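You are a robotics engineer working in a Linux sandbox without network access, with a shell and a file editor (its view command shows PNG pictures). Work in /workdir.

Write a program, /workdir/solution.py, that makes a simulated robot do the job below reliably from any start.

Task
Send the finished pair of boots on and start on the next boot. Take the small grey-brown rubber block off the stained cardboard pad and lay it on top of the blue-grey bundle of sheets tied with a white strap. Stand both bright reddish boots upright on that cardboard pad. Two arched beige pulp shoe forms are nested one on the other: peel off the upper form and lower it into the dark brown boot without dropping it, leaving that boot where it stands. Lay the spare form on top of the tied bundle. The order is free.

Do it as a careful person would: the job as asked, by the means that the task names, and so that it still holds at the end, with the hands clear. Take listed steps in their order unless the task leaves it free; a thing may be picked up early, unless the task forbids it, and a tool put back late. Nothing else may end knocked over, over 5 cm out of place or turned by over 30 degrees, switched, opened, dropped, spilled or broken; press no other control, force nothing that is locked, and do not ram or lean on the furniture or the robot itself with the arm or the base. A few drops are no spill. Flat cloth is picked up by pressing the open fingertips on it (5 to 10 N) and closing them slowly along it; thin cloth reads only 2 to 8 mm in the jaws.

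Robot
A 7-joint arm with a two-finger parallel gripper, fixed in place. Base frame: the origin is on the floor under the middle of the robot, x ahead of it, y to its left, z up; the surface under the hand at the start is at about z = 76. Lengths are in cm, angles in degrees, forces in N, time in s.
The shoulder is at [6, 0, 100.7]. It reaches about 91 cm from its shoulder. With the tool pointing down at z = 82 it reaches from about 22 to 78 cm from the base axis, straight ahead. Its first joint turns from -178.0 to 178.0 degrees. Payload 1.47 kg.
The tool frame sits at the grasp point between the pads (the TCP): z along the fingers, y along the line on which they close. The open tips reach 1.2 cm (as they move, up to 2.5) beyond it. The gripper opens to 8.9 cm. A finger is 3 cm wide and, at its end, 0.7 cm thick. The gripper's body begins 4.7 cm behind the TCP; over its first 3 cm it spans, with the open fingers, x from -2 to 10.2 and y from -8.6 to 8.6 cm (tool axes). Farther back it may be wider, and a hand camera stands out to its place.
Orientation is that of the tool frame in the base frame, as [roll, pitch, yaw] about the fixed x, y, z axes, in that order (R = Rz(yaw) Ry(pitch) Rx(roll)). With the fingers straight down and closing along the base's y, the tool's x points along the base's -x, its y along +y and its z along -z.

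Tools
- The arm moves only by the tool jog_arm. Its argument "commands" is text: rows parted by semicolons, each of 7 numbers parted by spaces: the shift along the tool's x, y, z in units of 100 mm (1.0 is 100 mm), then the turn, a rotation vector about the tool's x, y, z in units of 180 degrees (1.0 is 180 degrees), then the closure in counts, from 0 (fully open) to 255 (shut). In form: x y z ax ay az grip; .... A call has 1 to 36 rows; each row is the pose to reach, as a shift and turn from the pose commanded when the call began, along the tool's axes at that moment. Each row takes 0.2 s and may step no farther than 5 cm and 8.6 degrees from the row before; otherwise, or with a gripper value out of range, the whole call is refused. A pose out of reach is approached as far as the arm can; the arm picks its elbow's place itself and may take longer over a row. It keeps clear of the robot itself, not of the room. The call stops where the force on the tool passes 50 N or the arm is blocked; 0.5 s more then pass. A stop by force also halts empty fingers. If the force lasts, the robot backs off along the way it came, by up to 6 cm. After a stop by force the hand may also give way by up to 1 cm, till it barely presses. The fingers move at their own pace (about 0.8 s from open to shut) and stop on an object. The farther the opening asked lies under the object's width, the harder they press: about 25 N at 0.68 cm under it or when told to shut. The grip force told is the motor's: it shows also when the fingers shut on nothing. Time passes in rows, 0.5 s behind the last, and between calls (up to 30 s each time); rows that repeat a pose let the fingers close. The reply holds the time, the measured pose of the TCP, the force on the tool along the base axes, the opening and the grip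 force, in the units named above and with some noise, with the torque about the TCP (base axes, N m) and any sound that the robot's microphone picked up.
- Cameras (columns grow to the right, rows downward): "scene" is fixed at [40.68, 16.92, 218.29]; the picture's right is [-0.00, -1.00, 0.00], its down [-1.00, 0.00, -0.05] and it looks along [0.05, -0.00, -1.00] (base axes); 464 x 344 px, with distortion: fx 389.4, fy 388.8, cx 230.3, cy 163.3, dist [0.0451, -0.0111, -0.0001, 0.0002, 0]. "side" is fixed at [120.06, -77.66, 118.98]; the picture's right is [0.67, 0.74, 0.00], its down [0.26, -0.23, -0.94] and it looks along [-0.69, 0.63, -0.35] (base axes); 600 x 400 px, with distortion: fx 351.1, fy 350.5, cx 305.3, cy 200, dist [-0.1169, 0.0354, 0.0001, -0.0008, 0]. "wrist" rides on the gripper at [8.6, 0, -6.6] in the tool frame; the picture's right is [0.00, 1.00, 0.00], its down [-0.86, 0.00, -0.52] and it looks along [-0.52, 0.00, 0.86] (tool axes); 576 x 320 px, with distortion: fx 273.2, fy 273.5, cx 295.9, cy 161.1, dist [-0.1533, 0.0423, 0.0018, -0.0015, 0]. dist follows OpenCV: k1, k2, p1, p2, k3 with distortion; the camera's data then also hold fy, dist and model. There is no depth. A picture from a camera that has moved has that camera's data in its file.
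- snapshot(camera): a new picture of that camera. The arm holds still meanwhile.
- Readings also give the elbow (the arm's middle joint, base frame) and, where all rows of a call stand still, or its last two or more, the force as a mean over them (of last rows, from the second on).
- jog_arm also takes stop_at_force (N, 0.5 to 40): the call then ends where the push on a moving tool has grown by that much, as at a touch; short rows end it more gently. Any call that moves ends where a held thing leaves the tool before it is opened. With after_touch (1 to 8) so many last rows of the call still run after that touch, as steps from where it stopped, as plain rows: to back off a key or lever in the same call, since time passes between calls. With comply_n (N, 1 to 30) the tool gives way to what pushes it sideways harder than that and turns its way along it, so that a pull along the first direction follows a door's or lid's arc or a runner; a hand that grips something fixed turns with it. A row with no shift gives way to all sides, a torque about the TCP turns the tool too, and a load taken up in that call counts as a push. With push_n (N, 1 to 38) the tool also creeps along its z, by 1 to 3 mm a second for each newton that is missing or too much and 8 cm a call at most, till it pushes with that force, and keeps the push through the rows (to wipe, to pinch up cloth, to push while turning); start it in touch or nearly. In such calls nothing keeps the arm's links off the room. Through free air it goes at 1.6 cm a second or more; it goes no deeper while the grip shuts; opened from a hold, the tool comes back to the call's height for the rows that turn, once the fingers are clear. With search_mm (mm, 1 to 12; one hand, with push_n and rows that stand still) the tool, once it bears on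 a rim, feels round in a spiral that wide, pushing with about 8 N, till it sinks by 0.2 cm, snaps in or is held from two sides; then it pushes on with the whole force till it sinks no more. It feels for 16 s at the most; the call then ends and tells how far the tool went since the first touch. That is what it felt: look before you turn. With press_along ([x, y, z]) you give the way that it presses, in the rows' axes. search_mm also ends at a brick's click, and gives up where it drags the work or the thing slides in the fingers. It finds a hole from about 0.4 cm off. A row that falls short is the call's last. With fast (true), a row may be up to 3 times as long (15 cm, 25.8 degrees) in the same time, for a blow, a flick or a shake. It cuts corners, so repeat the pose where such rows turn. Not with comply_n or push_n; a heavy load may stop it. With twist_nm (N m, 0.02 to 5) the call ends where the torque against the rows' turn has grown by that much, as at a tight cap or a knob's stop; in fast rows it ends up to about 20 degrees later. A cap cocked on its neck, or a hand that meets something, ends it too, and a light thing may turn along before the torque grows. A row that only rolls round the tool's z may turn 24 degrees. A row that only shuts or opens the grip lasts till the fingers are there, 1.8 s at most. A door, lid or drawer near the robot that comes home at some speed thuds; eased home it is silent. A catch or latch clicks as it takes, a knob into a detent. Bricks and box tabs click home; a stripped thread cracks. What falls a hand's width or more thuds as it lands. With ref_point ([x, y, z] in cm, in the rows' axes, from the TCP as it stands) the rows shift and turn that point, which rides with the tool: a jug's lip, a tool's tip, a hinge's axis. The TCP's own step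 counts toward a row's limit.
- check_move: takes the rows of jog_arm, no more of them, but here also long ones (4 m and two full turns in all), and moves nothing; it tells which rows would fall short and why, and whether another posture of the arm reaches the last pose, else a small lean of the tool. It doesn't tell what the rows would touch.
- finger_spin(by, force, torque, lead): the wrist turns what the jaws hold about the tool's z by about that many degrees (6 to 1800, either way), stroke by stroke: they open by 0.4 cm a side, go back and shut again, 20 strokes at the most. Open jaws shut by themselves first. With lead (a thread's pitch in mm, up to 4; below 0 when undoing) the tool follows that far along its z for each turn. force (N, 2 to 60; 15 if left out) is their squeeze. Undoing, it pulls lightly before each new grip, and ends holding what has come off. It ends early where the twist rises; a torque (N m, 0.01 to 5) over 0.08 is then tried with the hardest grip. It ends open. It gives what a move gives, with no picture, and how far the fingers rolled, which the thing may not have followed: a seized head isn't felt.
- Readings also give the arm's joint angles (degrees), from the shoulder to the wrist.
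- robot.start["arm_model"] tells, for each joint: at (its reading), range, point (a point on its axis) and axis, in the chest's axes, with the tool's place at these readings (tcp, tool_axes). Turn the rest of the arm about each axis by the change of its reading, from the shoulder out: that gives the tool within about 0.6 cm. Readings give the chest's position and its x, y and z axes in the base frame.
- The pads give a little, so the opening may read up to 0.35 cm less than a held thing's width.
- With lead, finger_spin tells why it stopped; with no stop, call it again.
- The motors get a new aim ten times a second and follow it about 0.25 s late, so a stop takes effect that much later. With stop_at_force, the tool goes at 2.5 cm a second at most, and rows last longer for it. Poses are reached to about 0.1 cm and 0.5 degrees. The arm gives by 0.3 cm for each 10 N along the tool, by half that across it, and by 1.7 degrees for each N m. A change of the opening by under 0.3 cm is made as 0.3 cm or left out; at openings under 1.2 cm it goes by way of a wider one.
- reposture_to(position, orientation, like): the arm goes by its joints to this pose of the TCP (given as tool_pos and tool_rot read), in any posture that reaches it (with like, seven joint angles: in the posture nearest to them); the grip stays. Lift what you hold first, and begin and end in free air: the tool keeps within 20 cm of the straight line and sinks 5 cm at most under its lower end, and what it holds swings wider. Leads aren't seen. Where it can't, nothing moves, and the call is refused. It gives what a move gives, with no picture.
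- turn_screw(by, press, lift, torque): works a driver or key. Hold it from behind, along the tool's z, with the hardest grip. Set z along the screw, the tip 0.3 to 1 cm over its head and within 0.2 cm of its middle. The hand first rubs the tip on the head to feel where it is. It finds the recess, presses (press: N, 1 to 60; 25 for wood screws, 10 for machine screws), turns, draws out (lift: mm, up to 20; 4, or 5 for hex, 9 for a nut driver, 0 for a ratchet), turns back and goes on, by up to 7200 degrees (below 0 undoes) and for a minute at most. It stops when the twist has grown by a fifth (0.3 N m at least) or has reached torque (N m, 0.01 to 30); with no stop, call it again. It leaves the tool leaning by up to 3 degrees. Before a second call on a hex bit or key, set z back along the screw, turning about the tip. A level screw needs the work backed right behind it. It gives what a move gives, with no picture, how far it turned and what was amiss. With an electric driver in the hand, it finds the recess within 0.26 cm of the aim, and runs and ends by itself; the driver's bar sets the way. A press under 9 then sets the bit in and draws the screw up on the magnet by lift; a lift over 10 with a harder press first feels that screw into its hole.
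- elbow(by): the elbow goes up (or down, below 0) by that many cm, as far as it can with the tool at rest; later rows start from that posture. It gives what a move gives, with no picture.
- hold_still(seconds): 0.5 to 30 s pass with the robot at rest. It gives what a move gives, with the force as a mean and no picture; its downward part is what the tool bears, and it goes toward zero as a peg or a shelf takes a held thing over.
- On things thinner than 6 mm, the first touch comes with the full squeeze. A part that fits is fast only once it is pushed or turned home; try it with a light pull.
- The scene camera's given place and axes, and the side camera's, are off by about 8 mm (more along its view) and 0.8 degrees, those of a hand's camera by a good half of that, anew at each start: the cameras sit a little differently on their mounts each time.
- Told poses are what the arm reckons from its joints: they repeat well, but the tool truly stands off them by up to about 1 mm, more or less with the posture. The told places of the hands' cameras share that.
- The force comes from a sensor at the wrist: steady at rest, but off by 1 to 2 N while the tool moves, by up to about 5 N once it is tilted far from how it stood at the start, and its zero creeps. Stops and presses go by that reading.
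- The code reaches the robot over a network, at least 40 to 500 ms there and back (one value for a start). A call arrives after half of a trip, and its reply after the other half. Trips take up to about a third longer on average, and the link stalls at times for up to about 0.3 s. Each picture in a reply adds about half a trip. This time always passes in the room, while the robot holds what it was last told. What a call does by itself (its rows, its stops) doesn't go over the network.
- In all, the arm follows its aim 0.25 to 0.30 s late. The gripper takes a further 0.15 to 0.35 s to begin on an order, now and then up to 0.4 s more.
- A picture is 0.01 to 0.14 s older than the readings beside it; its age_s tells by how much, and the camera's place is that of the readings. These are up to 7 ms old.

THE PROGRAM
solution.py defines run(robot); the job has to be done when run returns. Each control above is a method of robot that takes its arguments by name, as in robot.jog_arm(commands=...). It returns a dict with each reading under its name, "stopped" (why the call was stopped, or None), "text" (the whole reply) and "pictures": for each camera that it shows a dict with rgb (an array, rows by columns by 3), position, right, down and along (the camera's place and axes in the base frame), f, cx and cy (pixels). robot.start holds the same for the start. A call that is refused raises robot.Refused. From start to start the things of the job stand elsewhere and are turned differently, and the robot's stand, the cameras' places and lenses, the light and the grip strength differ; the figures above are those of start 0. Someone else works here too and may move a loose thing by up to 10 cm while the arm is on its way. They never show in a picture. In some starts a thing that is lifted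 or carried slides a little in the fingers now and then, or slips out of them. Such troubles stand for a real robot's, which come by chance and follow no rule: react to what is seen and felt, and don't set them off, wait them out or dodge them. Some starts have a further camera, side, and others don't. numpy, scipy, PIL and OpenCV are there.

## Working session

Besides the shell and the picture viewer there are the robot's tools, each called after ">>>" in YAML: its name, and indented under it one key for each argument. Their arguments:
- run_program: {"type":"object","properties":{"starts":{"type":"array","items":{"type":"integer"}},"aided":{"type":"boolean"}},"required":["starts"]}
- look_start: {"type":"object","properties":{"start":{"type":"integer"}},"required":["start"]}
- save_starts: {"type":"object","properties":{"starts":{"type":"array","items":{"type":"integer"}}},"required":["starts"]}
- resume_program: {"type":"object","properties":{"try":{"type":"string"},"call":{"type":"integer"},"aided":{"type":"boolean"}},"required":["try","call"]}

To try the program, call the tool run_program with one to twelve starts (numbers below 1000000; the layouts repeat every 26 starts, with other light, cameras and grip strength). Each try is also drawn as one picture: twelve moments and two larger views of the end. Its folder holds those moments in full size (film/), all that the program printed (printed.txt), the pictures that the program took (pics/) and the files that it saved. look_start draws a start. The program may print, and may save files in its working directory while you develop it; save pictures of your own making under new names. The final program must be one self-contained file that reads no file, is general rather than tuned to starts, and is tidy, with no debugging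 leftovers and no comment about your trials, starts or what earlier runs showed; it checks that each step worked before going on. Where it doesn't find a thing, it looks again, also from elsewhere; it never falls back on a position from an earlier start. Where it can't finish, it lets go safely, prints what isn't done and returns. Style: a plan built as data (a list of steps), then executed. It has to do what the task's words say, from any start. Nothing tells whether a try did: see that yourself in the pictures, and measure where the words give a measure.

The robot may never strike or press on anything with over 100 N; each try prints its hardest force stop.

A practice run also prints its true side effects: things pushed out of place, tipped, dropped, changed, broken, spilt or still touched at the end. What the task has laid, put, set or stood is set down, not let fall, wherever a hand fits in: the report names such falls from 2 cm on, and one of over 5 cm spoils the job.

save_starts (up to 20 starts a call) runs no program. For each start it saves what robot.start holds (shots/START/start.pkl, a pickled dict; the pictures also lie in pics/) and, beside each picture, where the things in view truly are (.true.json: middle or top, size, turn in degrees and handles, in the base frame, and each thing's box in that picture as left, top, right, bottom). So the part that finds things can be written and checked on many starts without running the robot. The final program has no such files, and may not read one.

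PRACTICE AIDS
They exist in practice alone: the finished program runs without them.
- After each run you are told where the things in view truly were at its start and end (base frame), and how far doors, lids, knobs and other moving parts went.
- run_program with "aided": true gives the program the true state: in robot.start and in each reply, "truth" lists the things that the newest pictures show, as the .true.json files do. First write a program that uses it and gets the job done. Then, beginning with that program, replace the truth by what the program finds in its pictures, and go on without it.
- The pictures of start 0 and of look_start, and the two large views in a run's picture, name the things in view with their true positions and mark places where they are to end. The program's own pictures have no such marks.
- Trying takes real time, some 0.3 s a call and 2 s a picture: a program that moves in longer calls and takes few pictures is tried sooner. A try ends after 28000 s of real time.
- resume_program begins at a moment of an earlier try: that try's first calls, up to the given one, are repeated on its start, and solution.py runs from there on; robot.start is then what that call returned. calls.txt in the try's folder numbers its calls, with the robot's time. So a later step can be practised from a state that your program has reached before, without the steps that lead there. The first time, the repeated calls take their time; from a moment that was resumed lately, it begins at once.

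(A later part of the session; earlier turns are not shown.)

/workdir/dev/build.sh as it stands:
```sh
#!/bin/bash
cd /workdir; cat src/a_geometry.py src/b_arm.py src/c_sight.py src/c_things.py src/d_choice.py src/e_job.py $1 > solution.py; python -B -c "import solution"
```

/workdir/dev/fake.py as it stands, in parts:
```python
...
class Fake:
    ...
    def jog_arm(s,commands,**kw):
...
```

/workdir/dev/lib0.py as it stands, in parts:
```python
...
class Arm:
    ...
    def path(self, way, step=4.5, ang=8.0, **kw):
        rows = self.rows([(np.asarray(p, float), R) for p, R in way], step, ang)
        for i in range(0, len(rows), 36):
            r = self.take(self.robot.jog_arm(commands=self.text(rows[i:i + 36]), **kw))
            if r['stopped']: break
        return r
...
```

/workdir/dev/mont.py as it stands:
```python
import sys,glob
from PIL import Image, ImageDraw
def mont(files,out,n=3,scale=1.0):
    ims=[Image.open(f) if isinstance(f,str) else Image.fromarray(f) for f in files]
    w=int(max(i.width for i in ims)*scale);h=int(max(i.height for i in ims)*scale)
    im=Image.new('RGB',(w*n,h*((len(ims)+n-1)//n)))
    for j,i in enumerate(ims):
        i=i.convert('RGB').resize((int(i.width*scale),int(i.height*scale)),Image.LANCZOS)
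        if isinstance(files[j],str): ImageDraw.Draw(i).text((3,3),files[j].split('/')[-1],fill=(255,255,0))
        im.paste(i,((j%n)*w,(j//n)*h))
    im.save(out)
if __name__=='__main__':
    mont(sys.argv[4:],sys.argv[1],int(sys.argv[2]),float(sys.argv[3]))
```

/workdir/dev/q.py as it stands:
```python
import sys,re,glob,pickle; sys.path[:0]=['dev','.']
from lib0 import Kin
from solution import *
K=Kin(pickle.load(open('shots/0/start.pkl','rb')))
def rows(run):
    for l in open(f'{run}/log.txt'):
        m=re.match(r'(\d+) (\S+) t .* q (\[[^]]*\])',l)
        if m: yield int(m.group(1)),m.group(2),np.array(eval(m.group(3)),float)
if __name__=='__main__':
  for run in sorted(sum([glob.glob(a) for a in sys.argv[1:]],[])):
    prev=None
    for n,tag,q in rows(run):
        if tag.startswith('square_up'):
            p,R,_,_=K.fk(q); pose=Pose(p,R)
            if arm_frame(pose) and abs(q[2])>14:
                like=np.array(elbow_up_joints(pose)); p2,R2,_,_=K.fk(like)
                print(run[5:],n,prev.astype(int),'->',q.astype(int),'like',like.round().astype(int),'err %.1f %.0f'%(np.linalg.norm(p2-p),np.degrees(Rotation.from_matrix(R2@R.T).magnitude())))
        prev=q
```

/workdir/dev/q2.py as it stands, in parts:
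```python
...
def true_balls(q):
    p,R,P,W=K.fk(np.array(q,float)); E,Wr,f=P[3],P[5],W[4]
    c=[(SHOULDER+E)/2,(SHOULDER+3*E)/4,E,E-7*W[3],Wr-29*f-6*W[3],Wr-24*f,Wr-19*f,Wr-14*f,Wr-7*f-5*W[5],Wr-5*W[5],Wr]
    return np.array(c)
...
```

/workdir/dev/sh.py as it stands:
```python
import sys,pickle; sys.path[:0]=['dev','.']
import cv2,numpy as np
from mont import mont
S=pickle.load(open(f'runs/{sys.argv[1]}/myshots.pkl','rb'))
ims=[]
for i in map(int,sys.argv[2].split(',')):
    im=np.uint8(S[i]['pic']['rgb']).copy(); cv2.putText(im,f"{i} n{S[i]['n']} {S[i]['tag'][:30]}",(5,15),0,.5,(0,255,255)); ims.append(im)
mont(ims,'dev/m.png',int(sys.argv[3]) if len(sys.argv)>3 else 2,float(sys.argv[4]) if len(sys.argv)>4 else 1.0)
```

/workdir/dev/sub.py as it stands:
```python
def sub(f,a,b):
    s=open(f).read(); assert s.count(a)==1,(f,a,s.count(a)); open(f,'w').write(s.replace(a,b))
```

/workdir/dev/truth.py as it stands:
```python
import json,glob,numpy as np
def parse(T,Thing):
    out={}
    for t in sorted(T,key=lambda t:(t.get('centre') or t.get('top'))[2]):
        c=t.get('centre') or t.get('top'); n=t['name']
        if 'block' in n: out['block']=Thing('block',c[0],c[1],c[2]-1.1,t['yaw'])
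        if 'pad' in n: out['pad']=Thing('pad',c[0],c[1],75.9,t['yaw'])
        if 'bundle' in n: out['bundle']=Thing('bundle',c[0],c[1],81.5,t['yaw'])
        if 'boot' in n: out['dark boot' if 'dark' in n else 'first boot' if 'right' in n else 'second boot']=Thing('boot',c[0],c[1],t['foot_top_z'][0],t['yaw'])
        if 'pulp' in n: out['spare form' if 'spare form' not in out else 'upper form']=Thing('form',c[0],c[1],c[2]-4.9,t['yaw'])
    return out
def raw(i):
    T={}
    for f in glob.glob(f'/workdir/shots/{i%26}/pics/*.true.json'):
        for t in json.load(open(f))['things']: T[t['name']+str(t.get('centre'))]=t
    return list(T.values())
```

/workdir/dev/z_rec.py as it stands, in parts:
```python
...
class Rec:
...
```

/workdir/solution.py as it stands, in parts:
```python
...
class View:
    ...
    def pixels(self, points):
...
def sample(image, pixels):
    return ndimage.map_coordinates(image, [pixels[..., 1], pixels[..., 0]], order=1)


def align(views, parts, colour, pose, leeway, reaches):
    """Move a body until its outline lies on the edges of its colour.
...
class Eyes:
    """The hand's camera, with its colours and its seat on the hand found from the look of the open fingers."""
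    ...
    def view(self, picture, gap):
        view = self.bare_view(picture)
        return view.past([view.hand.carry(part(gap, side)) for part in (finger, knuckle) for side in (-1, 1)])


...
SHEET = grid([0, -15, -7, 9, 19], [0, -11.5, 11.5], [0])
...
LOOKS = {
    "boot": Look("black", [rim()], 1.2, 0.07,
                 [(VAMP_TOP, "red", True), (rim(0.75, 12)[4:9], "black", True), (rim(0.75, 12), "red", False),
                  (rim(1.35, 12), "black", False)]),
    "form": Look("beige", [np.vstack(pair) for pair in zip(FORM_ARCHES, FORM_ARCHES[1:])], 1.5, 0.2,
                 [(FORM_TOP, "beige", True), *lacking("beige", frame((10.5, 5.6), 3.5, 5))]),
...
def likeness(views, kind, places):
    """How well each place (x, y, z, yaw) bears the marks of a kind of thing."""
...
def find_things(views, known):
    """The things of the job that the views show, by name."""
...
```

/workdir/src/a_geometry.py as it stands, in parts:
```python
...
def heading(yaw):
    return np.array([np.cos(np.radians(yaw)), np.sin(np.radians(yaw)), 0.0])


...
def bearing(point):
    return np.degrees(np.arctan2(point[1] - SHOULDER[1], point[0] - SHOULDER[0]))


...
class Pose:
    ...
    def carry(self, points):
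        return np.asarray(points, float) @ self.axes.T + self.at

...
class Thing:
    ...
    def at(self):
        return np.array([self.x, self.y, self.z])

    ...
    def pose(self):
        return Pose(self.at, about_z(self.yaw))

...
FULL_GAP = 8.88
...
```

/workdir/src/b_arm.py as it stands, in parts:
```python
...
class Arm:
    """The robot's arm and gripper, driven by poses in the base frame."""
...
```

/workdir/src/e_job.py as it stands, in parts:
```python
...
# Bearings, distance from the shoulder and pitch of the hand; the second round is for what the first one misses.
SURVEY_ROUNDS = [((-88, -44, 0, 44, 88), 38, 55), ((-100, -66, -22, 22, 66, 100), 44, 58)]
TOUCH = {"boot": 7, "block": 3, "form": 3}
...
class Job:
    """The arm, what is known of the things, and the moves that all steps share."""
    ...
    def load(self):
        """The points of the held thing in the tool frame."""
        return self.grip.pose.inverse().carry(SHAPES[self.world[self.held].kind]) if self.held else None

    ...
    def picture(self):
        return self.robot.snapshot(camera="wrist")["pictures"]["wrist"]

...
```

```bash
cd /workdir && cat > dev/z_dist.py <<'E'

_pick,_follow,_init=Job.pick,Arm.follow,Job.__init__
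class D: pass
def _i(job,robot):
    _init(job,robot); D.job=job; D.rng=np.random.default_rng(int(robot.start['pictures']['wrist']['rgb'].sum())+SEED); D.moved=set(); D.slip={}
def _p(job,name,choose):
    if name not in D.moved:
        D.moved.add(name)
        if D.rng.random()<P_SLIP: D.slip[name]=int(D.rng.integers(1,4))
        if D.rng.random()<P_MOVE:
            t=job.world[name]; d=D.rng.uniform(3,9)*heading(bearing(t.at)+(D.rng.uniform(90,270) if name=='block' else D.rng.uniform(-100,100)))
            job.world[name]=replace(t,x=t.x+d[0],y=t.y+d[1],yaw=t.yaw+D.rng.uniform(-20,20)); print('~belief',Rec.me.n,name,d.round(1)[:2])
    return _pick(job,name,choose)
def _f(arm,poses,**kw):
    n=D.job.held
    if n in D.slip and not kw:
        D.slip[n]-=1
        if D.slip[n]<0:
            del D.slip[n]; low=arm.pose.carry(D.job.load())[:,2].min()-76
            print('~slip',Rec.me.n,name_of(n),arm.pose.at.round(),'height %.1f'%low)
            c=max(round(255*(1-(arm.gap+1.5)/FULL_GAP)),0); Rec.me.jog_arm(commands=f'0 0 0 0 0 0 {c}')
    return _follow(arm,poses,**kw)
name_of=str
Job.pick,Arm.follow,Job.__init__=_p,_f,_i
SEED,P_SLIP,P_MOVE=0,.5,.4
E
cat dev/z_rec.py dev/z_dist.py > /tmp/zz.py; dev/build.sh /tmp/zz.py; rm -rf /tmp/src_v2; cp -r src /tmp/src_v2
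```

```text
(no output)
```

>>> run_program:
  starts: [300001,410002,520003,630004,740005,999999]

```text
start 300001: the program ran to its end; ended at 1190 s after 754 calls; force stops 0; side effects: none; picture: runs/052_start300001/film.png
truly, at the start (base frame, cm): crepe rubber block middle [92.3, -14.3, 77.0], turned 97.0 degrees; tied sheet bundle top [39.5, 56.9, 81.5], turned 65.0 degrees; reddish right boot middle [43.3, -11.4, 85.8], turned -23.0 degrees; stained cardboard pad middle [85.8, -3.0, 75.7], turned 97.0 degrees; reddish left boot middle [45.5, -1.4, 85.9], turned -21.0 degrees; pulp shoe form middle [40.7, -26.1, 81.3], turned 10.0 degrees; dark right boot middle [42.9, 16.1, 85.8], turned 10.0 degrees; pulp shoe form middle [40.7, -26.1, 80.9], turned 10.0 degrees
truly, at the end (base frame, cm): crepe rubber block middle [41.9, 67.9, 82.6], turned 156.0 degrees; tied sheet bundle top [39.5, 56.9, 81.5], turned 65.0 degrees; reddish right boot middle [88.2, -13.3, 85.7], turned -35.0 degrees; stained cardboard pad middle [86.2, -3.1, 75.7], turned 98.0 degrees; reddish left boot middle [85.0, 6.9, 85.7], turned -47.0 degrees; pulp shoe form middle [41.0, 15.7, 86.8], turned 11.0 degrees; dark right boot middle [42.9, 16.1, 85.8], turned 10.0 degrees; pulp shoe form middle [36.8, 52.1, 86.4], turned -159.0 degrees
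~belief 27 block [-4.5 -4.9]
!MOVED 30 block [4.4 5.  0. ]
~belief 59 first boot [ 7.1 -0.6]
!MOVED 62 first boot [-7.3  0.3  0. ]
~slip 72 first boot [63.  8. 95.] height 3.0
!GRIP 75 first boot [ 0. -0. -0.  0. -0. -0.]
Setback in 'stand one reddish boot on the pad': the first boot does not come down on its place.
!GRIP 80 first boot [ 0. -0. -0.  0. -0.  0.]
!STOP 83 _f<line<rest_load<recover stopped in row 4: the force on the tool changed by as much as was aske
!MOVED 106 first boot [-1.2  4.7  0. ]
~belief 134 second boot [ 7.7 -2.8]
!MOVED 137 second boot [-7.9  3.   0. ]
~slip 147 second boot [ 59. -14.  95.] height 2.9
Setback in 'stand the other reddish boot on the pad': the arm was stopped: it fell short of its aim.
!GRIP 158 second boot [ 0. -0. -0. -0.  0. -0.]
!STOP 161 _f<line<rest_load<recover stopped in row 9: the force on the tool changed by as much as was aske
!MOVED 187 second boot [-3.6 -2.5  0. ]
!MOVED 187 upper form [-2.4 -1.4  0. ]
!MOVED 187 spare form [-2.4 -1.4  0. ]
~belief 226 upper form [2.2 3. ]
Setback in looking round: the arm was stopped: it fell short of its aim.
Setback in looking round: the arm was stopped: it fell short of its aim.
Setback in looking round: the arm was stopped: it fell short of its aim.
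Setback in looking round: the arm was stopped: it fell short of its aim.
Setback in looking round: the arm was stopped: it fell short of its aim.
Setback in looking round: the arm was stopped: it fell short of its aim.
Setback in looking round: the arm was stopped: it fell short of its aim.
Setback in looking round: the arm was stopped: it fell short of its aim.
Setback in looking round: the arm was stopped: it fell short of its aim.
Not done: lay the rubber block on the bundle. The block was not found. The bundle was not found.
Not done: lay the spare form on the bundle. The spare form was not found. The bundle was not found.

start 410002: the program ran to its end; ended at 430 s after 249 calls; force stops 0; side effects: none; picture: runs/052_start410002/film.png
truly, at the start (base frame, cm): crepe rubber block middle [56.5, -59.3, 77.0], turned 51.0 degrees; tied sheet bundle top [66.9, 13.4, 81.5], turned -116.0 degrees; reddish right boot middle [15.6, -38.7, 85.8], turned -68.0 degrees; stained cardboard pad middle [60.2, -46.9, 75.7], turned 51.0 degrees; reddish left boot middle [23.8, -33.5, 85.9], turned -61.0 degrees; pulp shoe form middle [3.3, -47.2, 81.3], turned -35.0 degrees; dark right boot middle [34.6, -18.9, 85.8], turned -35.0 degrees
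truly, at the end (base frame, cm): crepe rubber block middle [68.6, 21.7, 82.6], turned 94.0 degrees; tied sheet bundle top [66.9, 13.4, 81.5], turned -116.0 degrees; reddish right boot middle [54.6, -53.6, 85.7], turned 11.0 degrees; stained cardboard pad middle [60.2, -46.9, 75.7], turned 51.0 degrees; reddish left boot middle [67.5, -38.3, 85.7], turned 4.0 degrees; pulp shoe form middle [33.1, -17.9, 86.7], turned -34.0 degrees; dark right boot middle [34.6, -18.9, 85.8], turned -35.0 degrees; pulp shoe form middle [63.1, 6.6, 86.4], turned 4.0 degrees
~slip 38 block [ 70. -37.  83.] height 4.4
Setback in 'lay the rubber block on the bundle': the block is not in the fingers.
!MOVED 68 block [14.5 22.2  0. ]
~belief 113 second boot [-0.3 -7. ]
!MOVED 118 second boot [-0.1  6.7  0. ]
~belief 139 upper form [-0.4 -4.3]
~belief 196 spare form [ 0.8 -3.8]
!MOVED 199 spare form [-0.9  3.9  0. ]
All done.

start 520003: the program ran to its end; ended at 508 s after 272 calls; force stops 0; side effects: none; picture: runs/052_start520003/film.png
truly, at the start (base frame, cm): crepe rubber block middle [70.0, 7.0, 77.0], turned -90.0 degrees; tied sheet bundle top [46.3, 60.5, 81.5], turned 86.0 degrees; reddish right boot middle [48.4, -11.3, 85.8], turned -23.0 degrees; stained cardboard pad middle [75.0, -5.0, 75.7], turned -90.0 degrees; reddish left boot middle [50.5, -1.9, 85.9], turned -16.0 degrees; pulp shoe form middle [45.7, -26.1, 81.3], turned 10.0 degrees; dark right boot middle [47.9, 16.1, 85.8], turned 10.0 degrees; pulp shoe form middle [45.7, -26.1, 80.9], turned 10.0 degrees
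truly, at the end (base frame, cm): crepe rubber block middle [44.6, 68.8, 82.6], turned 41.0 degrees; tied sheet bundle top [46.3, 60.5, 81.5], turned 86.0 degrees; reddish right boot middle [75.0, -9.0, 85.7], turned 51.0 degrees; stained cardboard pad middle [75.0, -5.1, 75.7], turned -90.0 degrees; reddish left boot middle [74.9, 8.9, 85.7], turned 43.0 degrees; pulp shoe form middle [46.0, 15.7, 86.7], turned 11.0 degrees; dark right boot middle [47.9, 16.1, 85.8], turned 10.0 degrees; pulp shoe form middle [45.3, 52.8, 86.4], turned 26.0 degrees
~belief 28 block [ 0.1 -7.5]
!UNSEEN 34 block
Setback in 'lay the rubber block on the bundle': the block is not where it was.
!MOVED 61 block [0.2 7.5 0. ]
~slip 79 block [68. 30. 84.] height 4.8
Setback in 'lay the rubber block on the bundle': the block is not in the fingers.
!MOVED 108 block [-0.9 22.3  0. ]
~slip 150 first boot [66.  9. 94.] height 2.6
!GRIP 153 first boot [ 0.8 -0.2  2.9 -1.2  2.   0.8]
~belief 179 upper form [-0.5 -3.3]
!GRIP 208 upper form [ 0.  0. -0. -0. -0.  0.]
All done.

start 630004: the program ran to its end; ended at 437 s after 262 calls; force stops 0; side effects: none; picture: runs/052_start630004/film.png
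truly, at the start (base frame, cm): crepe rubber block middle [55.6, -59.5, 77.0], turned -127.0 degrees; tied sheet bundle top [68.6, 8.9, 81.5], turned 26.0 degrees; reddish right boot middle [22.6, -45.8, 85.8], turned -68.0 degrees; stained cardboard pad middle [52.3, -72.1, 75.7], turned -127.0 degrees; reddish left boot middle [30.8, -40.6, 85.9], turned -61.0 degrees; pulp shoe form middle [10.4, -54.3, 81.3], turned -35.0 degrees; dark right boot middle [41.7, -26.0, 85.8], turned -35.0 degrees; pulp shoe form middle [10.3, -54.3, 80.9], turned -35.0 degrees
truly, at the end (base frame, cm): crepe rubber block middle [78.7, 11.6, 82.6], turned -79.0 degrees; tied sheet bundle top [68.6, 8.9, 81.5], turned 26.0 degrees; reddish right boot middle [49.4, -76.1, 85.7], turned -91.0 degrees; stained cardboard pad middle [52.4, -72.2, 75.7], turned -127.0 degrees; reddish left boot middle [60.1, -62.6, 85.7], turned -71.0 degrees; pulp shoe form middle [40.2, -25.1, 86.6], turned -35.0 degrees; dark right boot middle [41.7, -26.0, 85.8], turned -35.0 degrees; pulp shoe form middle [63.3, 6.4, 86.4], turned -108.0 degrees
~slip 86 second boot [ 31. -59.  95.] height 2.9
!GRIP 89 second boot [ 0.  0. -0.  0.  0.  0.]
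Setback in 'stand the other reddish boot on the pad': the second boot does not come down on its place.
!GRIP 95 second boot [ 0. -0. -0.  0.  0.  0.]
!STOP 98 _f<line<rest_load<recover stopped in row 10: the force on the tool changed by as much as was ask
!MOVED 119 second boot [-3.1  0.9  0. ]
!MOVED 119 upper form [-5.1  2.1  0. ]
!MOVED 119 spare form [-5.1  2.1  0. ]
!GRIP 184 upper form [ 0. -0. -0. -0. -0. -0.]
All done.

start 740005: the program ran to its end; ended at 774 s after 402 calls; force stops 0; side effects: none; picture: runs/052_start740005/film.png
truly, at the start (base frame, cm): crepe rubber block middle [81.4, -8.8, 77.0], turned -118.0 degrees; tied sheet bundle top [34.3, 41.2, 81.5], turned 131.0 degrees; reddish right boot middle [38.4, -31.3, 85.8], turned -23.0 degrees; stained cardboard pad middle [80.1, -21.7, 75.7], turned -118.0 degrees; reddish left boot middle [40.5, -21.9, 85.9], turned -16.0 degrees; pulp shoe form middle [35.8, -46.0, 81.3], turned 10.0 degrees; dark right boot middle [38.9, -4.9, 85.8], turned 16.0 degrees; pulp shoe form middle [35.7, -46.1, 80.9], turned 10.0 degrees
truly, at the end (base frame, cm): crepe rubber block middle [45.1, 34.4, 82.6], turned 42.0 degrees; tied sheet bundle top [34.3, 41.2, 81.5], turned 131.0 degrees; reddish right boot middle [75.8, -29.6, 85.7], turned 24.0 degrees; stained cardboard pad middle [80.4, -21.7, 75.7], turned -118.0 degrees; reddish left boot middle [84.1, -11.0, 85.7], turned 26.0 degrees; pulp shoe form middle [37.2, -5.3, 86.7], turned 17.0 degrees; dark right boot middle [38.9, -4.9, 85.8], turned 16.0 degrees; pulp shoe form middle [30.0, 45.0, 86.4], turned -93.0 degrees
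~belief 27 block [0.2 3.4]
!MOVED 31 block [-0.  -3.6  0. ]
~slip 41 block [70. 13. 84.] height 5.0
Setback in 'lay the rubber block on the bundle': the block is not in the fingers.
Setback in looking round: the arm was stopped: it fell short of its aim.
!STOP 100 _f<cruise<travel<survey stopped in row 2: the arm was blocked; the commanded pose is now the m
Setback in looking round: the arm was stopped: stopped in row 2: the arm was blocked; the commanded pose is now the measured one.
!STOP 104 _f<cruise<travel<survey stopped in row 1: the arm was blocked (arm near the robot's body); the
Setback in looking round: the arm was stopped: stopped in row 1: the arm was blocked (arm near the robot's body); the commanded pose is now the measured one.
~slip 125 first boot [ 35. -16.  95.] height 3.0
!GRIP 129 first boot [ 1.2 -0.6  2.4 -3.  12.3  2.9]
~belief 137 second boot [5.4 0.4]
!MOVED 141 second boot [-5.1 -0.8  0. ]
~slip 149 second boot [ 56. -30.  95.] height 3.0
!GRIP 152 second boot [ 0.  0. -0.  0. -0.  0.]
Setback in 'stand the other reddish boot on the pad': the second boot does not come down on its place.
!GRIP 157 second boot [ 0.  0. -0. -0. -0.  0.]
!STOP 160 _f<line<rest_load<recover stopped in row 10: the force on the tool changed by as much as was ask
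!MOVED 185 second boot [-1.3  3.   0. ]
~slip 313 spare form [ 58. -12.  88.] height 7.4
Setback in 'lay the spare form on the bundle': the spare form is not in the fingers.
!MOVED 347 spare form [21.8 34.5  0. ]
All done.

start 999999: the program ran to its end; ended at 706 s after 427 calls; force stops 0; side effects: pad was pushed out of place; picture: runs/052_start999999/film.png
truly, at the start (base frame, cm): crepe rubber block middle [92.3, -14.3, 77.0], turned 97.0 degrees; tied sheet bundle top [39.5, 56.9, 81.5], turned 65.0 degrees; reddish right boot middle [43.3, -11.4, 85.8], turned -23.0 degrees; stained cardboard pad middle [85.8, -3.0, 75.7], turned 97.0 degrees; reddish left boot middle [45.6, -1.7, 85.9], turned -18.0 degrees; pulp shoe form middle [40.7, -26.1, 81.3], turned 10.0 degrees; dark right boot middle [42.9, 16.1, 85.8], turned 10.0 degrees; pulp shoe form middle [40.7, -26.1, 80.9], turned 10.0 degrees
truly, at the end (base frame, cm): crepe rubber block middle [42.0, 67.4, 82.6], turned 156.0 degrees; tied sheet bundle top [39.5, 56.9, 81.5], turned 65.0 degrees; reddish right boot middle [43.3, -11.4, 85.8], turned -23.0 degrees; stained cardboard pad middle [94.7, -3.6, 75.7], turned 90.0 degrees; reddish left boot middle [45.0, 0.6, 85.9], turned -4.0 degrees; pulp shoe form middle [41.1, 15.6, 86.7], turned 10.0 degrees; dark right boot middle [42.9, 16.1, 85.8], turned 10.0 degrees; pulp shoe form middle [37.0, 51.7, 86.4], turned -160.0 degrees
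~belief 34 block [-2.1 -2.4]
!MOVED 37 block [2.2 2.4 0. ]
~belief 65 first boot [5.6 3.1]
!MOVED 68 first boot [-5.6 -3.2  0. ]
~slip 76 first boot [41.  4. 95.] height 3.0
!GRIP 81 first boot [ 0.  0. -0.  0.  0. -0.]
Setback in 'stand one reddish boot on the pad': the first boot does not come down on its place.
!GRIP 86 first boot [ 0.  0. -0.  0.  0. -0.]
!STOP 89 _f<line<rest_load<recover stopped in row 9: the force on the tool changed by as much as was aske
!MOVED 111 pad [ 8.9 -0.6  0. ]
!MOVED 111 first boot [-0.6  2.2  0. ]
Putting off 'stand one reddish boot on the pad': there is no place for the first boot on the pad.
~belief 120 second boot [4.2 2.9]
!MOVED 123 second boot [-4.4 -3.3  0. ]
Putting off 'stand the other reddish boot on the pad': there is no place for the second boot on the pad.
~slip 142 upper form [ 34. -27.  96.] height 11.2
Setback in 'lower the upper form into the dark boot': the upper form is not in the fingers.
Putting off 'stand one reddish boot on the pad': there is no place for the first boot on the pad.
Putting off 'stand the other reddish boot on the pad': there is no place for the second boot on the pad.
Putting off 'stand one reddish boot on the pad': there is no place for the first boot on the pad.
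Putting off 'stand the other reddish boot on the pad': there is no place for the second boot on the pad.
~slip 259 spare form [63. -3. 89.] height 8.7
Setback in 'lay the spare form on the bundle': the spare form is not in the fingers.
!MOVED 295 spare form [21.9 23.5  0. ]
Putting off 'stand one reddish boot on the pad': there is no place for the first boot on the pad.
Putting off 'stand the other reddish boot on the pad': there is no place for the second boot on the pad.
Putting off 'stand one reddish boot on the pad': there is no place for the first boot on the pad.
Putting off 'stand the other reddish boot on the pad': there is no place for the second boot on the pad.
Putting off 'stand one reddish boot on the pad': there is no place for the first boot on the pad.
Putting off 'stand the other reddish boot on the pad': there is no place for the second boot on the pad.
Putting off 'stand one reddish boot on the pad': there is no place for the first boot on the pad.
Putting off 'stand the other reddish boot on the pad': there is no place for the second boot on the pad.
Not done: stand one reddish boot on the pad.
Not done: stand the other reddish boot on the pad.
```

```bash
cd /workdir && q(){ awk -v a=$2 -v b=$3 '/^[0-9]+ /{p=($1>=a && $1<=b)} p' runs/$1/log.txt | grep -v '^#' | sed -e 's/ t [0-9.]* / /; s/ F \[.* q / q /; s/_f<//; s/<look_round//' | cut -c1-170; }; grep -n "let_go" runs/052_start300001/log.txt | tail -n 1 | cut -c1-40; q 052_start740005 72 110
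```

```text
365:308 fingers<let_go<set_down<put_on t
72 square_up<cruise<travel<survey [-1.6, -43.34, 136.71] q [-95, -14, -4, 76, -2, 86, 1] 
73 picture<survey shot 13
74 cruise<travel<survey [21.21, -41.22, 136.66] q [-83, -14, 9, 75, 4, 87, -3] 
75 square_up<cruise<travel<survey [21.18, -41.25, 136.69] q [-71, -14, 1, 75, 0, 86, 0] 
76 cruise<travel<survey [23.9, -40.26, 136.68] q [-69, -14, 2, 75, 1, 86, 0] 
77 picture<survey shot 14
78 cruise<travel<survey [41.34, -26.23, 136.63] q [-55, -14, 13, 75, 6, 87, -3] 
79 square_up<cruise<travel<survey [41.29, -26.31, 136.73] q [-38, -14, 1, 75, 1, 86, 0] 
80 cruise<travel<survey [46.87, -16.43, 136.67] q [-32, -14, 7, 75, 3, 87, -2] 
81 picture<survey shot 15
82 cruise<travel<survey [49.29, 7.7, 136.69] q [-18, -15, 19, 75, 9, 87, -5] 
83 square_up<cruise<travel<survey [49.36, 7.66, 136.68] q [9, -14, 0, 75, 0, 86, 0] 
84 cruise<travel<survey [46.8, 16.43, 136.63] q [14, -14, 6, 75, 2, 87, -2] 
85 picture<survey shot 16
86 cruise<travel<survey [33.47, 34.38, 136.79] q [25, -14, 19, 74, 8, 88, -5] 
87 square_up<cruise<travel<survey [33.54, 34.35, 136.68] q [49, -14, 2, 75, 0, 87, 0] 
88 cruise<travel<survey [23.89, 40.2, 136.66] q [54, -14, 9, 75, 4, 87, -3] 
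89 square_up<cruise<travel<survey [23.87, 40.19, 136.71] q [63, -14, 2, 75, 1, 86, -1] 
90 picture<survey shot 17
91 cruise<travel<survey [2.23, 43.87, 136.66] q [169, -25, -43, 74, -32, 93, 19] 
92 cruise<travel<survey [2.25, 43.87, 136.66] q [169, -25, -43, 74, -32, 93, 19] 
93 square_up<travel<survey [2.26, 43.84, 141.7] q [96, -3, -1, 51, 0, 99, 0] 
94 cruise<travel<survey [1.66, 43.82, 140.82] q [96, -5, 0, 57, 0, 97, 0] 
95 cruise<travel<survey [1.67, 43.82, 140.84] q [96, -5, 0, 57, 0, 97, 0] 
96 square_up<travel<survey [1.68, 43.79, 136.69] q [95, 2, 0, 49, 0, 108, 0] 
97 fingers<recover [1.68, 43.79, 136.67] q [95, 2, 0, 49, 0, 109, 0] 
98 line<recover [1.68, 43.78, 136.68] q [95, 2, 0, 49, 0, 109, 0] 
99 fingers<recover [1.68, 43.78, 136.68] q [95, 2, 0, 49, 0, 109, 0] 
100 cruise<travel<survey [2.01, 43.18, 136.82] q [108, -1, -12, 54, -1, 106, 1] stopped in row 2: the arm was blocked; the commanded pose is now the measured one
101 fingers<recover [2.02, 43.16, 136.86] q [108, -1, -12, 54, -2, 106, 1] 
102 line<recover [2.03, 43.16, 136.86] q [108, -1, -12, 54, -2, 106, 1] 
103 fingers<recover [2.03, 43.16, 136.87] q [108, -1, -12, 54, -2, 106, 1] 
104 cruise<travel<survey [2.02, 43.16, 136.86] q [108, -1, -12, 54, -2, 106, 1] stopped in row 1: the arm was blocked (arm near the robot's body); the commanded pose is n
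105 fingers<recover [2.03, 43.16, 136.87] q [108, -1, -12, 54, -2, 106, 1] 
106 line<recover [2.03, 43.16, 136.86] q [108, -1, -12, 54, -2, 106, 1] 
107 fingers<recover [2.02, 43.16, 136.86] q [108, -1, -12, 54, -2, 106, 1] 
108 cruise<travel<look_at [24.36, 45.64, 130.44] q [92, -3, -22, 71, -2, 89, 2] 
109 square_up<cruise<travel<look_at<put_on [24.37, 45.71, 130.44] q [69, -3, -1, 71, -1, 89, 1] 
110 cruise<travel<look_at [47.61, 36.27, 123.95] q [54, 1, -12, 80, 0, 75, 0] 
```

```bash
cd /workdir && n=$(grep "let_go" runs/052_start300001/log.txt | tail -n 1 | cut -d' ' -f1); q(){ awk -v a=$2 -v b=$3 '/^[0-9]+ /{p=($1>=a && $1<=b)} p' runs/$1/log.txt | grep -v '^#' | sed -e 's/ t [0-9.]* / /; s/ F \[.* q / q /; s/_f<//; s/<look_round//' | cut -c1-170; }; q 052_start300001 $((n-2)) $((n+24))
```

```text
306 fingers<let_go<set_down<put_on [37.81, 52.64, 85.94] q [53, 34, 7, 88, -5, 58, 41] 
307 line<let_go<set_down [37.95, 52.66, 96.95] q [53, 30, 8, 77, -4, 74, 41] 
308 fingers<let_go<set_down<put_on [37.98, 52.66, 96.94] q [53, 30, 8, 76, -4, 74, 41] 
309 picture<refresh<put_on shot 51
310 cruise<travel<survey [22.03, 48.44, 114.63] q [58, -4, 16, 97, -5, 73, 24] 
311 square_up<cruise<travel<survey [22.04, 48.55, 114.65] q [70, -4, 4, 96, -6, 73, 25] 
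312 cruise<travel<survey [9.61, 40.41, 132.24] q [80, -25, 4, 93, 0, 81, 4] 
313 cruise<travel<survey [7.28, 38.0, 136.61] q [82, -27, 3, 88, 3, 84, -2] 
314 picture<survey shot 52
315 cruise<travel<survey [29.06, 30.29, 136.7] q [70, -27, -9, 88, -8, 85, 6] 
316 square_up<cruise<travel<survey [28.98, 30.25, 136.66] q [52, -27, 0, 88, 1, 84, 0] 
317 cruise<travel<survey [33.35, 26.41, 136.72] q [48, -27, -2, 88, -2, 84, 1] 
318 picture<survey shot 53
319 cruise<travel<survey [43.43, 5.74, 136.75] q [32, -28, -12, 88, -12, 85, 9] 
320 square_up<cruise<travel<survey [43.6, 5.8, 136.67] q [9, -27, 0, 88, 0, 84, 0] 
321 cruise<travel<survey [43.96, 0.02, 136.69] q [5, -27, -3, 88, -2, 84, 2] 
322 picture<survey shot 54
323 cruise<travel<survey [37.05, -21.94, 136.72] q [-9, -28, -13, 88, -13, 85, 9] 
324 square_up<cruise<travel<survey [37.02, -21.93, 136.71] q [-34, -27, -1, 88, 0, 84, 0] 
325 cruise<travel<survey [33.32, -26.39, 136.66] q [-37, -27, -4, 88, -4, 84, 3] 
326 picture<survey shot 55
327 cruise<travel<survey [15.48, -40.23, 136.83] q [-50, -22, -15, 83, -14, 84, 11] 
328 square_up<cruise<travel<survey [15.57, -40.31, 136.62] q [-76, -21, 1, 84, -2, 82, 3] 
329 cruise<travel<survey [7.29, -37.92, 136.75] q [-79, -27, -5, 88, -4, 84, 4] 
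330 picture<survey shot 56
331 cruise<travel<survey [-1.69, -43.36, 136.69] q [-82, -14, -13, 75, -6, 87, 3] 
332 square_up<cruise<travel<survey [-1.65, -43.36, 136.7] q [-95, -14, -4, 75, -2, 87, 1] 
```

```bash
cd /workdir && grep "#seen" runs/052_start300001/log.txt | tail -n 22 | cut -c1-60 | paste - - ; python dev/sh.py 052_start300001 52,53,54,55 2 0.8
```

```text
#seen second boot [ 43.34 -11.43  76.   -22.16]	#seen pad [ 86.78  -2.71  75.9  -82.55]
#seen bundle [39.39 57.71 81.5  65.41]	#seen block [ 42.05  68.64  81.5  157.6 ]
#seen dark boot [43.07 16.35 76.   10.62]	#seen first boot [ 85.25   7.11  76.   -48.39]
#seen second boot [ 39.71 -13.96  76.   -50.52]	#seen upper form [ 38.61 -27.61  76.4    0.63]
#seen spare form [ 38.61 -27.61  76.     0.63]	#seen pad [ 86.49  -2.84  75.9  -82.55]
#seen second boot [ 39.33 -14.08  76.   -50.77]	#seen second boot [ 39.29 -14.12  76.   -51.49]
#seen second boot [ 39.33 -14.05  76.   -50.75]	#seen second boot [ 88.05 -13.55  75.9  -35.82]
#seen upper form [ 38.52 -27.66  76.4   -1.83]	#seen upper form [ 38.39 -27.49  76.4   -2.1 ]
#seen upper form [ 38.36 -27.52  76.4   -1.85]	#seen spare form [ 38.3  -27.32  76.    -0.58]
#seen dark boot [42.93 16.1  76.   10.33]	#seen spare form [ 38.5  -27.64  76.    -1.77]
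#seen spare form [ 38.04 -27.66  76.    -2.07]	#seen spare form [  36.71   52.18   81.5  -158.81]
```

View /workdir/dev/m.png

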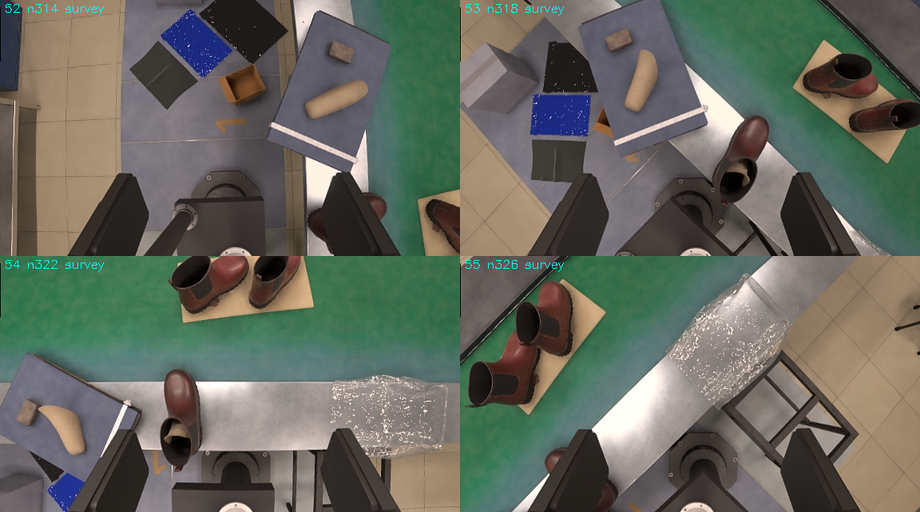

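```bash
cd /workdir && dev/build.sh; cat > /tmp/post.py <<'E'
import sys; sys.path[:0]=['dev','.']
from q2 import *
P=[];Q=[]
for run in sorted(glob.glob('runs/0[345]*')):
    try: rs=list(rows(run))
    except FileNotFoundError: continue
    for q in {tuple(q) for n,tag,q in rs}:
        p,R,_,_=K.fk(np.array(q)); B=np.vstack([true_balls(q),p-24.7*R[:,2],p-15*R[:,2]]); P.append(B)
P=np.vstack(P)
ims=[]
for z0,z1 in ((100,120),(120,135),(135,148),(148,175)):
    im=np.full((400,400,3),255,np.uint8); T=lambda p:(int(200-(p[1]-16.5)*5),int(200-(p[0]+10)*5))
    for r in (10,20,30): cv2.circle(im,(200,200),5*r,(200,200,200))
    for p in P[(P[:,2]>z0)&(P[:,2]<=z1)]: cv2.circle(im,T(p),1,(160,0,0),-1)
    for q in ([96,-5,0,57,0,97,0],[108,-1,-12,54,-1,106,1],[169,-25,-43,74,-32,93,19]):
        p,R,_,_=K.fk(np.array(q,float))
        for p in np.vstack([true_balls(q),p-24.7*R[:,2],p-15*R[:,2]]):
            if z0<p[2]<=z1: cv2.circle(im,T(p),3,(0,0,255),-1)
    cv2.putText(im,f'{z0}-{z1}',(5,15),0,.5,(0,0,0)); ims.append(im)
cv2.imwrite('dev/m.png',np.vstack([np.hstack(ims[:2]),np.hstack(ims[2:])]))
E
python /tmp/post.py; python - <<'E'
import cv2,numpy as np
a=cv2.imread('/workdir/dev/m.png'); b=cv2.imread('/workdir/start0/pics/000_side.png')[:300,150:450]; b=cv2.resize(b,(500,500)); cv2.imwrite('/workdir/dev/m.png',np.hstack([a,np.pad(b,((0,300),(0,0),(0,0)))]))
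E
```

```text
(no output)
```

View /workdir/dev/m.png

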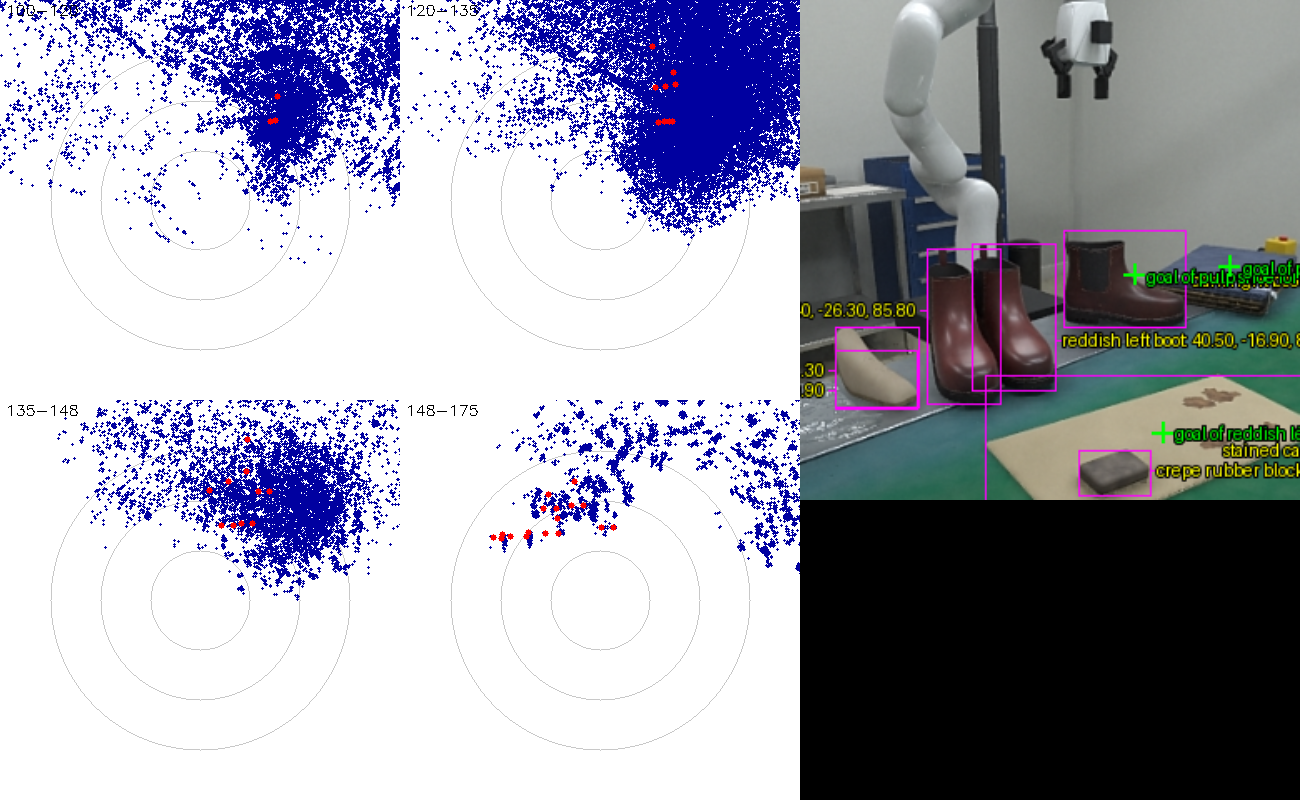

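```bash
cd /workdir && python - <<'E'
import sys; sys.path[:0]=['dev']
from sub import sub
sub('src/e_job.py','((-100, -66, -22, 22, 66, 100), 44, 58)','((-72, -24, 24, 72), 44, 58)')
E
dev/build.sh; cat > dev/ev4.py <<'E'
"""detection scores in first and last survey of recorded runs: ev4.py part nparts glob..."""
import sys,glob,pickle,re; sys.path[:0]=['dev','.']
import solution as S
from solution import *
runs=sorted(sum([glob.glob(a) for a in sys.argv[3:]],[]))[int(sys.argv[1])::int(sys.argv[2])]
SC={}
bm=S.best_matches
def spy(views,kind,*a):
    r=bm(views,kind,*a); look=LOOKS[kind]
    for t in r:
        _,b=align(views,look.parts,look.colour,t.pose,np.array([.01,.01,0,0,0,.01]),(3,)); SC[(kind,round(t.x,2))]=(b,likeness(views,kind,np.r_[t.at,t.yaw][None])[0])
    return r
S.best_matches=spy
for run in runs:
    sh=pickle.load(open(run+'/myshots.pkl','rb')); eyes=Eyes([s['pic'] for s in sh[:5]]); out=[]
    k=max(i for i,s in enumerate(sh) if s['tag']!='survey')+1; W={}
    for part in (sh[:5],sh[k:k+5]):
        V=[eyes.view(s['pic'],s['gap']) for s in part]; W=find_things(V,{})
        if part[0] is sh[0] and 'bundle' in W:
            c=[]
            for v in V:
                px=v.pixels(W['bundle'].pose.carry(SHEET)); ok=sample(v.clear,px)>.99; L=np.log(cv2.GaussianBlur((v.picture['rgb']*eyes.gains).astype(np.float32),(0,0),1)+8)
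                c+=list(np.array([sample(L[...,i],px[ok]) for i in range(3)]).T)
            c=np.array(c); out.append('w%.2f c%.2f'%(np.median(c[:,0]-c[:,1]),np.median(c[:,2]-c[:,1])))
        for kind,n in (('pad',1),('bundle',1),('block',1),('boot',3),('form',2)):
            ts=[t for t in W.values() if t.kind==kind]; v=[SC[(kind,round(t.x,2))] for t in ts if (kind,round(t.x,2)) in SC]
            out.append('%2d'%(100*min(b*b*l for b,l in v)) if len(ts)==n else '--')
        out.append('|')
    print(run[5:].replace('start',''),*out,flush=True)
E
cat > dev/ev4.sh <<'E'
cd /workdir; export OMP_NUM_THREADS=1 OPENBLAS_NUM_THREADS=1
python dev/ev4.py 0 2 "$@" > /tmp/a 2>&1 & python dev/ev4.py 1 2 "$@" > /tmp/b 2>&1; wait; echo "run chroma pad bundle block boot form"; sort /tmp/a /tmp/b
E
chmod +x dev/ev4.sh; time dev/ev4.sh 'runs/04[357]*' 'runs/051_start10[67]*' 'runs/051_start105[89]' 'runs/052*'
```

```text
run chroma pad bundle block boot form
043_20 w-0.12 c0.22 96 86 88 43 82 | 53 69 86 38 73 |
043_21 w-0.13 c0.22 94 73 84 39 81 | 60 70 50 24 86 |
043_22 w-0.13 c0.22 52 62 72 41 69 | 42 46 68 36 43 |
043_23 w-0.12 c0.22 40 53 39 33 87 | 39 47 31 15 22 |
045_1040 w-0.13 c0.23 -- 47 -- 44 34 | 30 42 32 13 47 |
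045_1041 w-0.12 c0.21 94 87 87 44 79 | 63 85 87 42 83 |
045_1042 w-0.13 c0.22 94 74 80 48 80 | 62 58 79 36 63 |
045_1043 w-0.12 c0.22 81 90 89 43 83 | 59 77 84 46 58 |
045_1044 w-0.13 c0.22 95 77 90 38 78 | 70 62 74 33 67 |
045_1045 w-0.13 c0.22 71 56 79 39 62 | 37 49 63 22 80 |
045_1046 w-0.13 c0.21 48 70 35 48 50 | 29 57 81 22 71 |
045_1047 w-0.13 c0.21 91 73 87 42 79 | 50 66 78 36 74 |
045_1048 w-0.13 c0.22 93 77 87 44 80 | 57 64 92 29 69 |
045_1049 w-0.13 c0.22 46 35 51 45 52 | 36 29 63 19 58 |
045_1050 w-0.13 c0.23 95 94 83 46 80 | 56 76 82 44 50 |
045_1051 w-0.12 c0.21 34 73 34 39 37 | 23 60 47 18 57 |
047_1041 w-0.12 c0.22 93 89 88 44 79 | 65 74 78 42 66 |
047_1046 w-0.13 c0.21 48 75 33 46 51 | 37 66 -- 26 67 |
047_1050 w-0.13 c0.23 92 94 82 45 76 | 61 58 47 48 44 |
047_1052 w-0.13 c0.21 94 74 88 46 85 | 61 64 81 36 62 |
047_1053 w-0.13 c0.22 95 86 53 38 80 | 53 70 79 36 53 |
047_1054 w-0.13 c0.22 87 83 66 44 80 | 52 66 60 28 70 |
047_1055 w-0.13 c0.22 77 83 61 46 82 | 50 75 64 35 60 |
047_1056 w-0.13 c0.23 54 55 51 36 63 | 39 50 63  9 51 |
047_1057 w-0.14 c0.23 49 63 71 47 54 | 41 47 47 17 46 |
047_1061 w-0.13 c0.22 94 78 87 43 77 | 54 59 75 32 59 |
047_1063 w-0.12 c0.20 94 81 78 36 77 | 67 58 88 32 63 |
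047_1065 w-0.10 c0.21 79 73 63 42 73 | 50 61 77 41 78 |
051_1058 w-0.13 c0.21 61 75 53 44 75 | 41 62 60 26 74 |
051_1059 w-0.12 c0.21 38 68 35 42 50 | 32 57 69 18 64 |
051_1060 w-0.13 c0.22 62 73 56 44 65 | 38 64 74 39 69 |
051_1062 w-0.13 c0.21 59 66 64 44 72 | 44 56 64 32 62 |
051_1064 w-0.13 c0.21 77 83 86 42 85 | 45 71 85 22 78 |
051_1072 w-0.12 c0.22 77 67 68 35 72 | 42 64 69 26 75 |
052_300001 w-0.15 c0.24 61 47 66 36 53 | 41 -- -- 32 -- |
052_410002 w-0.13 c0.22 78 69 61 43 74 | 56 64 56 33 60 |
052_520003 w-0.13 c0.22 73 91 83 47 82 | 57 78 79 43 66 |
052_630004 w-0.13 c0.22 89 92 75 51 82 | 44 76 69 30 73 |
052_740005 w-0.12 c0.22 62 80 50 38 52 | 40 82 64 29 64 |
052_999999 w-0.13 c0.23 93 82 82 37 67 | 92 71 68 36 70 |
real	2m12.552s
user	4m8.603s
sys	0m11.832s
```

```bash
cd /workdir && cat > /tmp/v.py <<'E'
import sys,pickle; sys.path[:0]=['dev','.']
from solution import *
from mont import mont
ims=[]
for run,k in (('045_start1040',2),('045_start1051',2),('051_start1059',2)):
    sh=pickle.load(open(f'runs/{run}/myshots.pkl','rb')); eyes=Eyes([s['pic'] for s in sh[:5]]); v=eyes.view(sh[k]['pic'],8.88); print(run,eyes.gains)
    ims+=[np.uint8(sh[k]['pic']['rgb']),np.uint8(255*np.dstack([v.colours[c] for c in('beige','grey','blue')]))]
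mont(ims,'dev/m.png',2,.9)
E
python /tmp/v.py
```

```text
045_start1040 [0.97129967 1.         1.06429748]
045_start1051 [1.02184913 1.009009   0.9948734 ]
051_start1059 [0.88796064 0.89600003 0.88534969]
```

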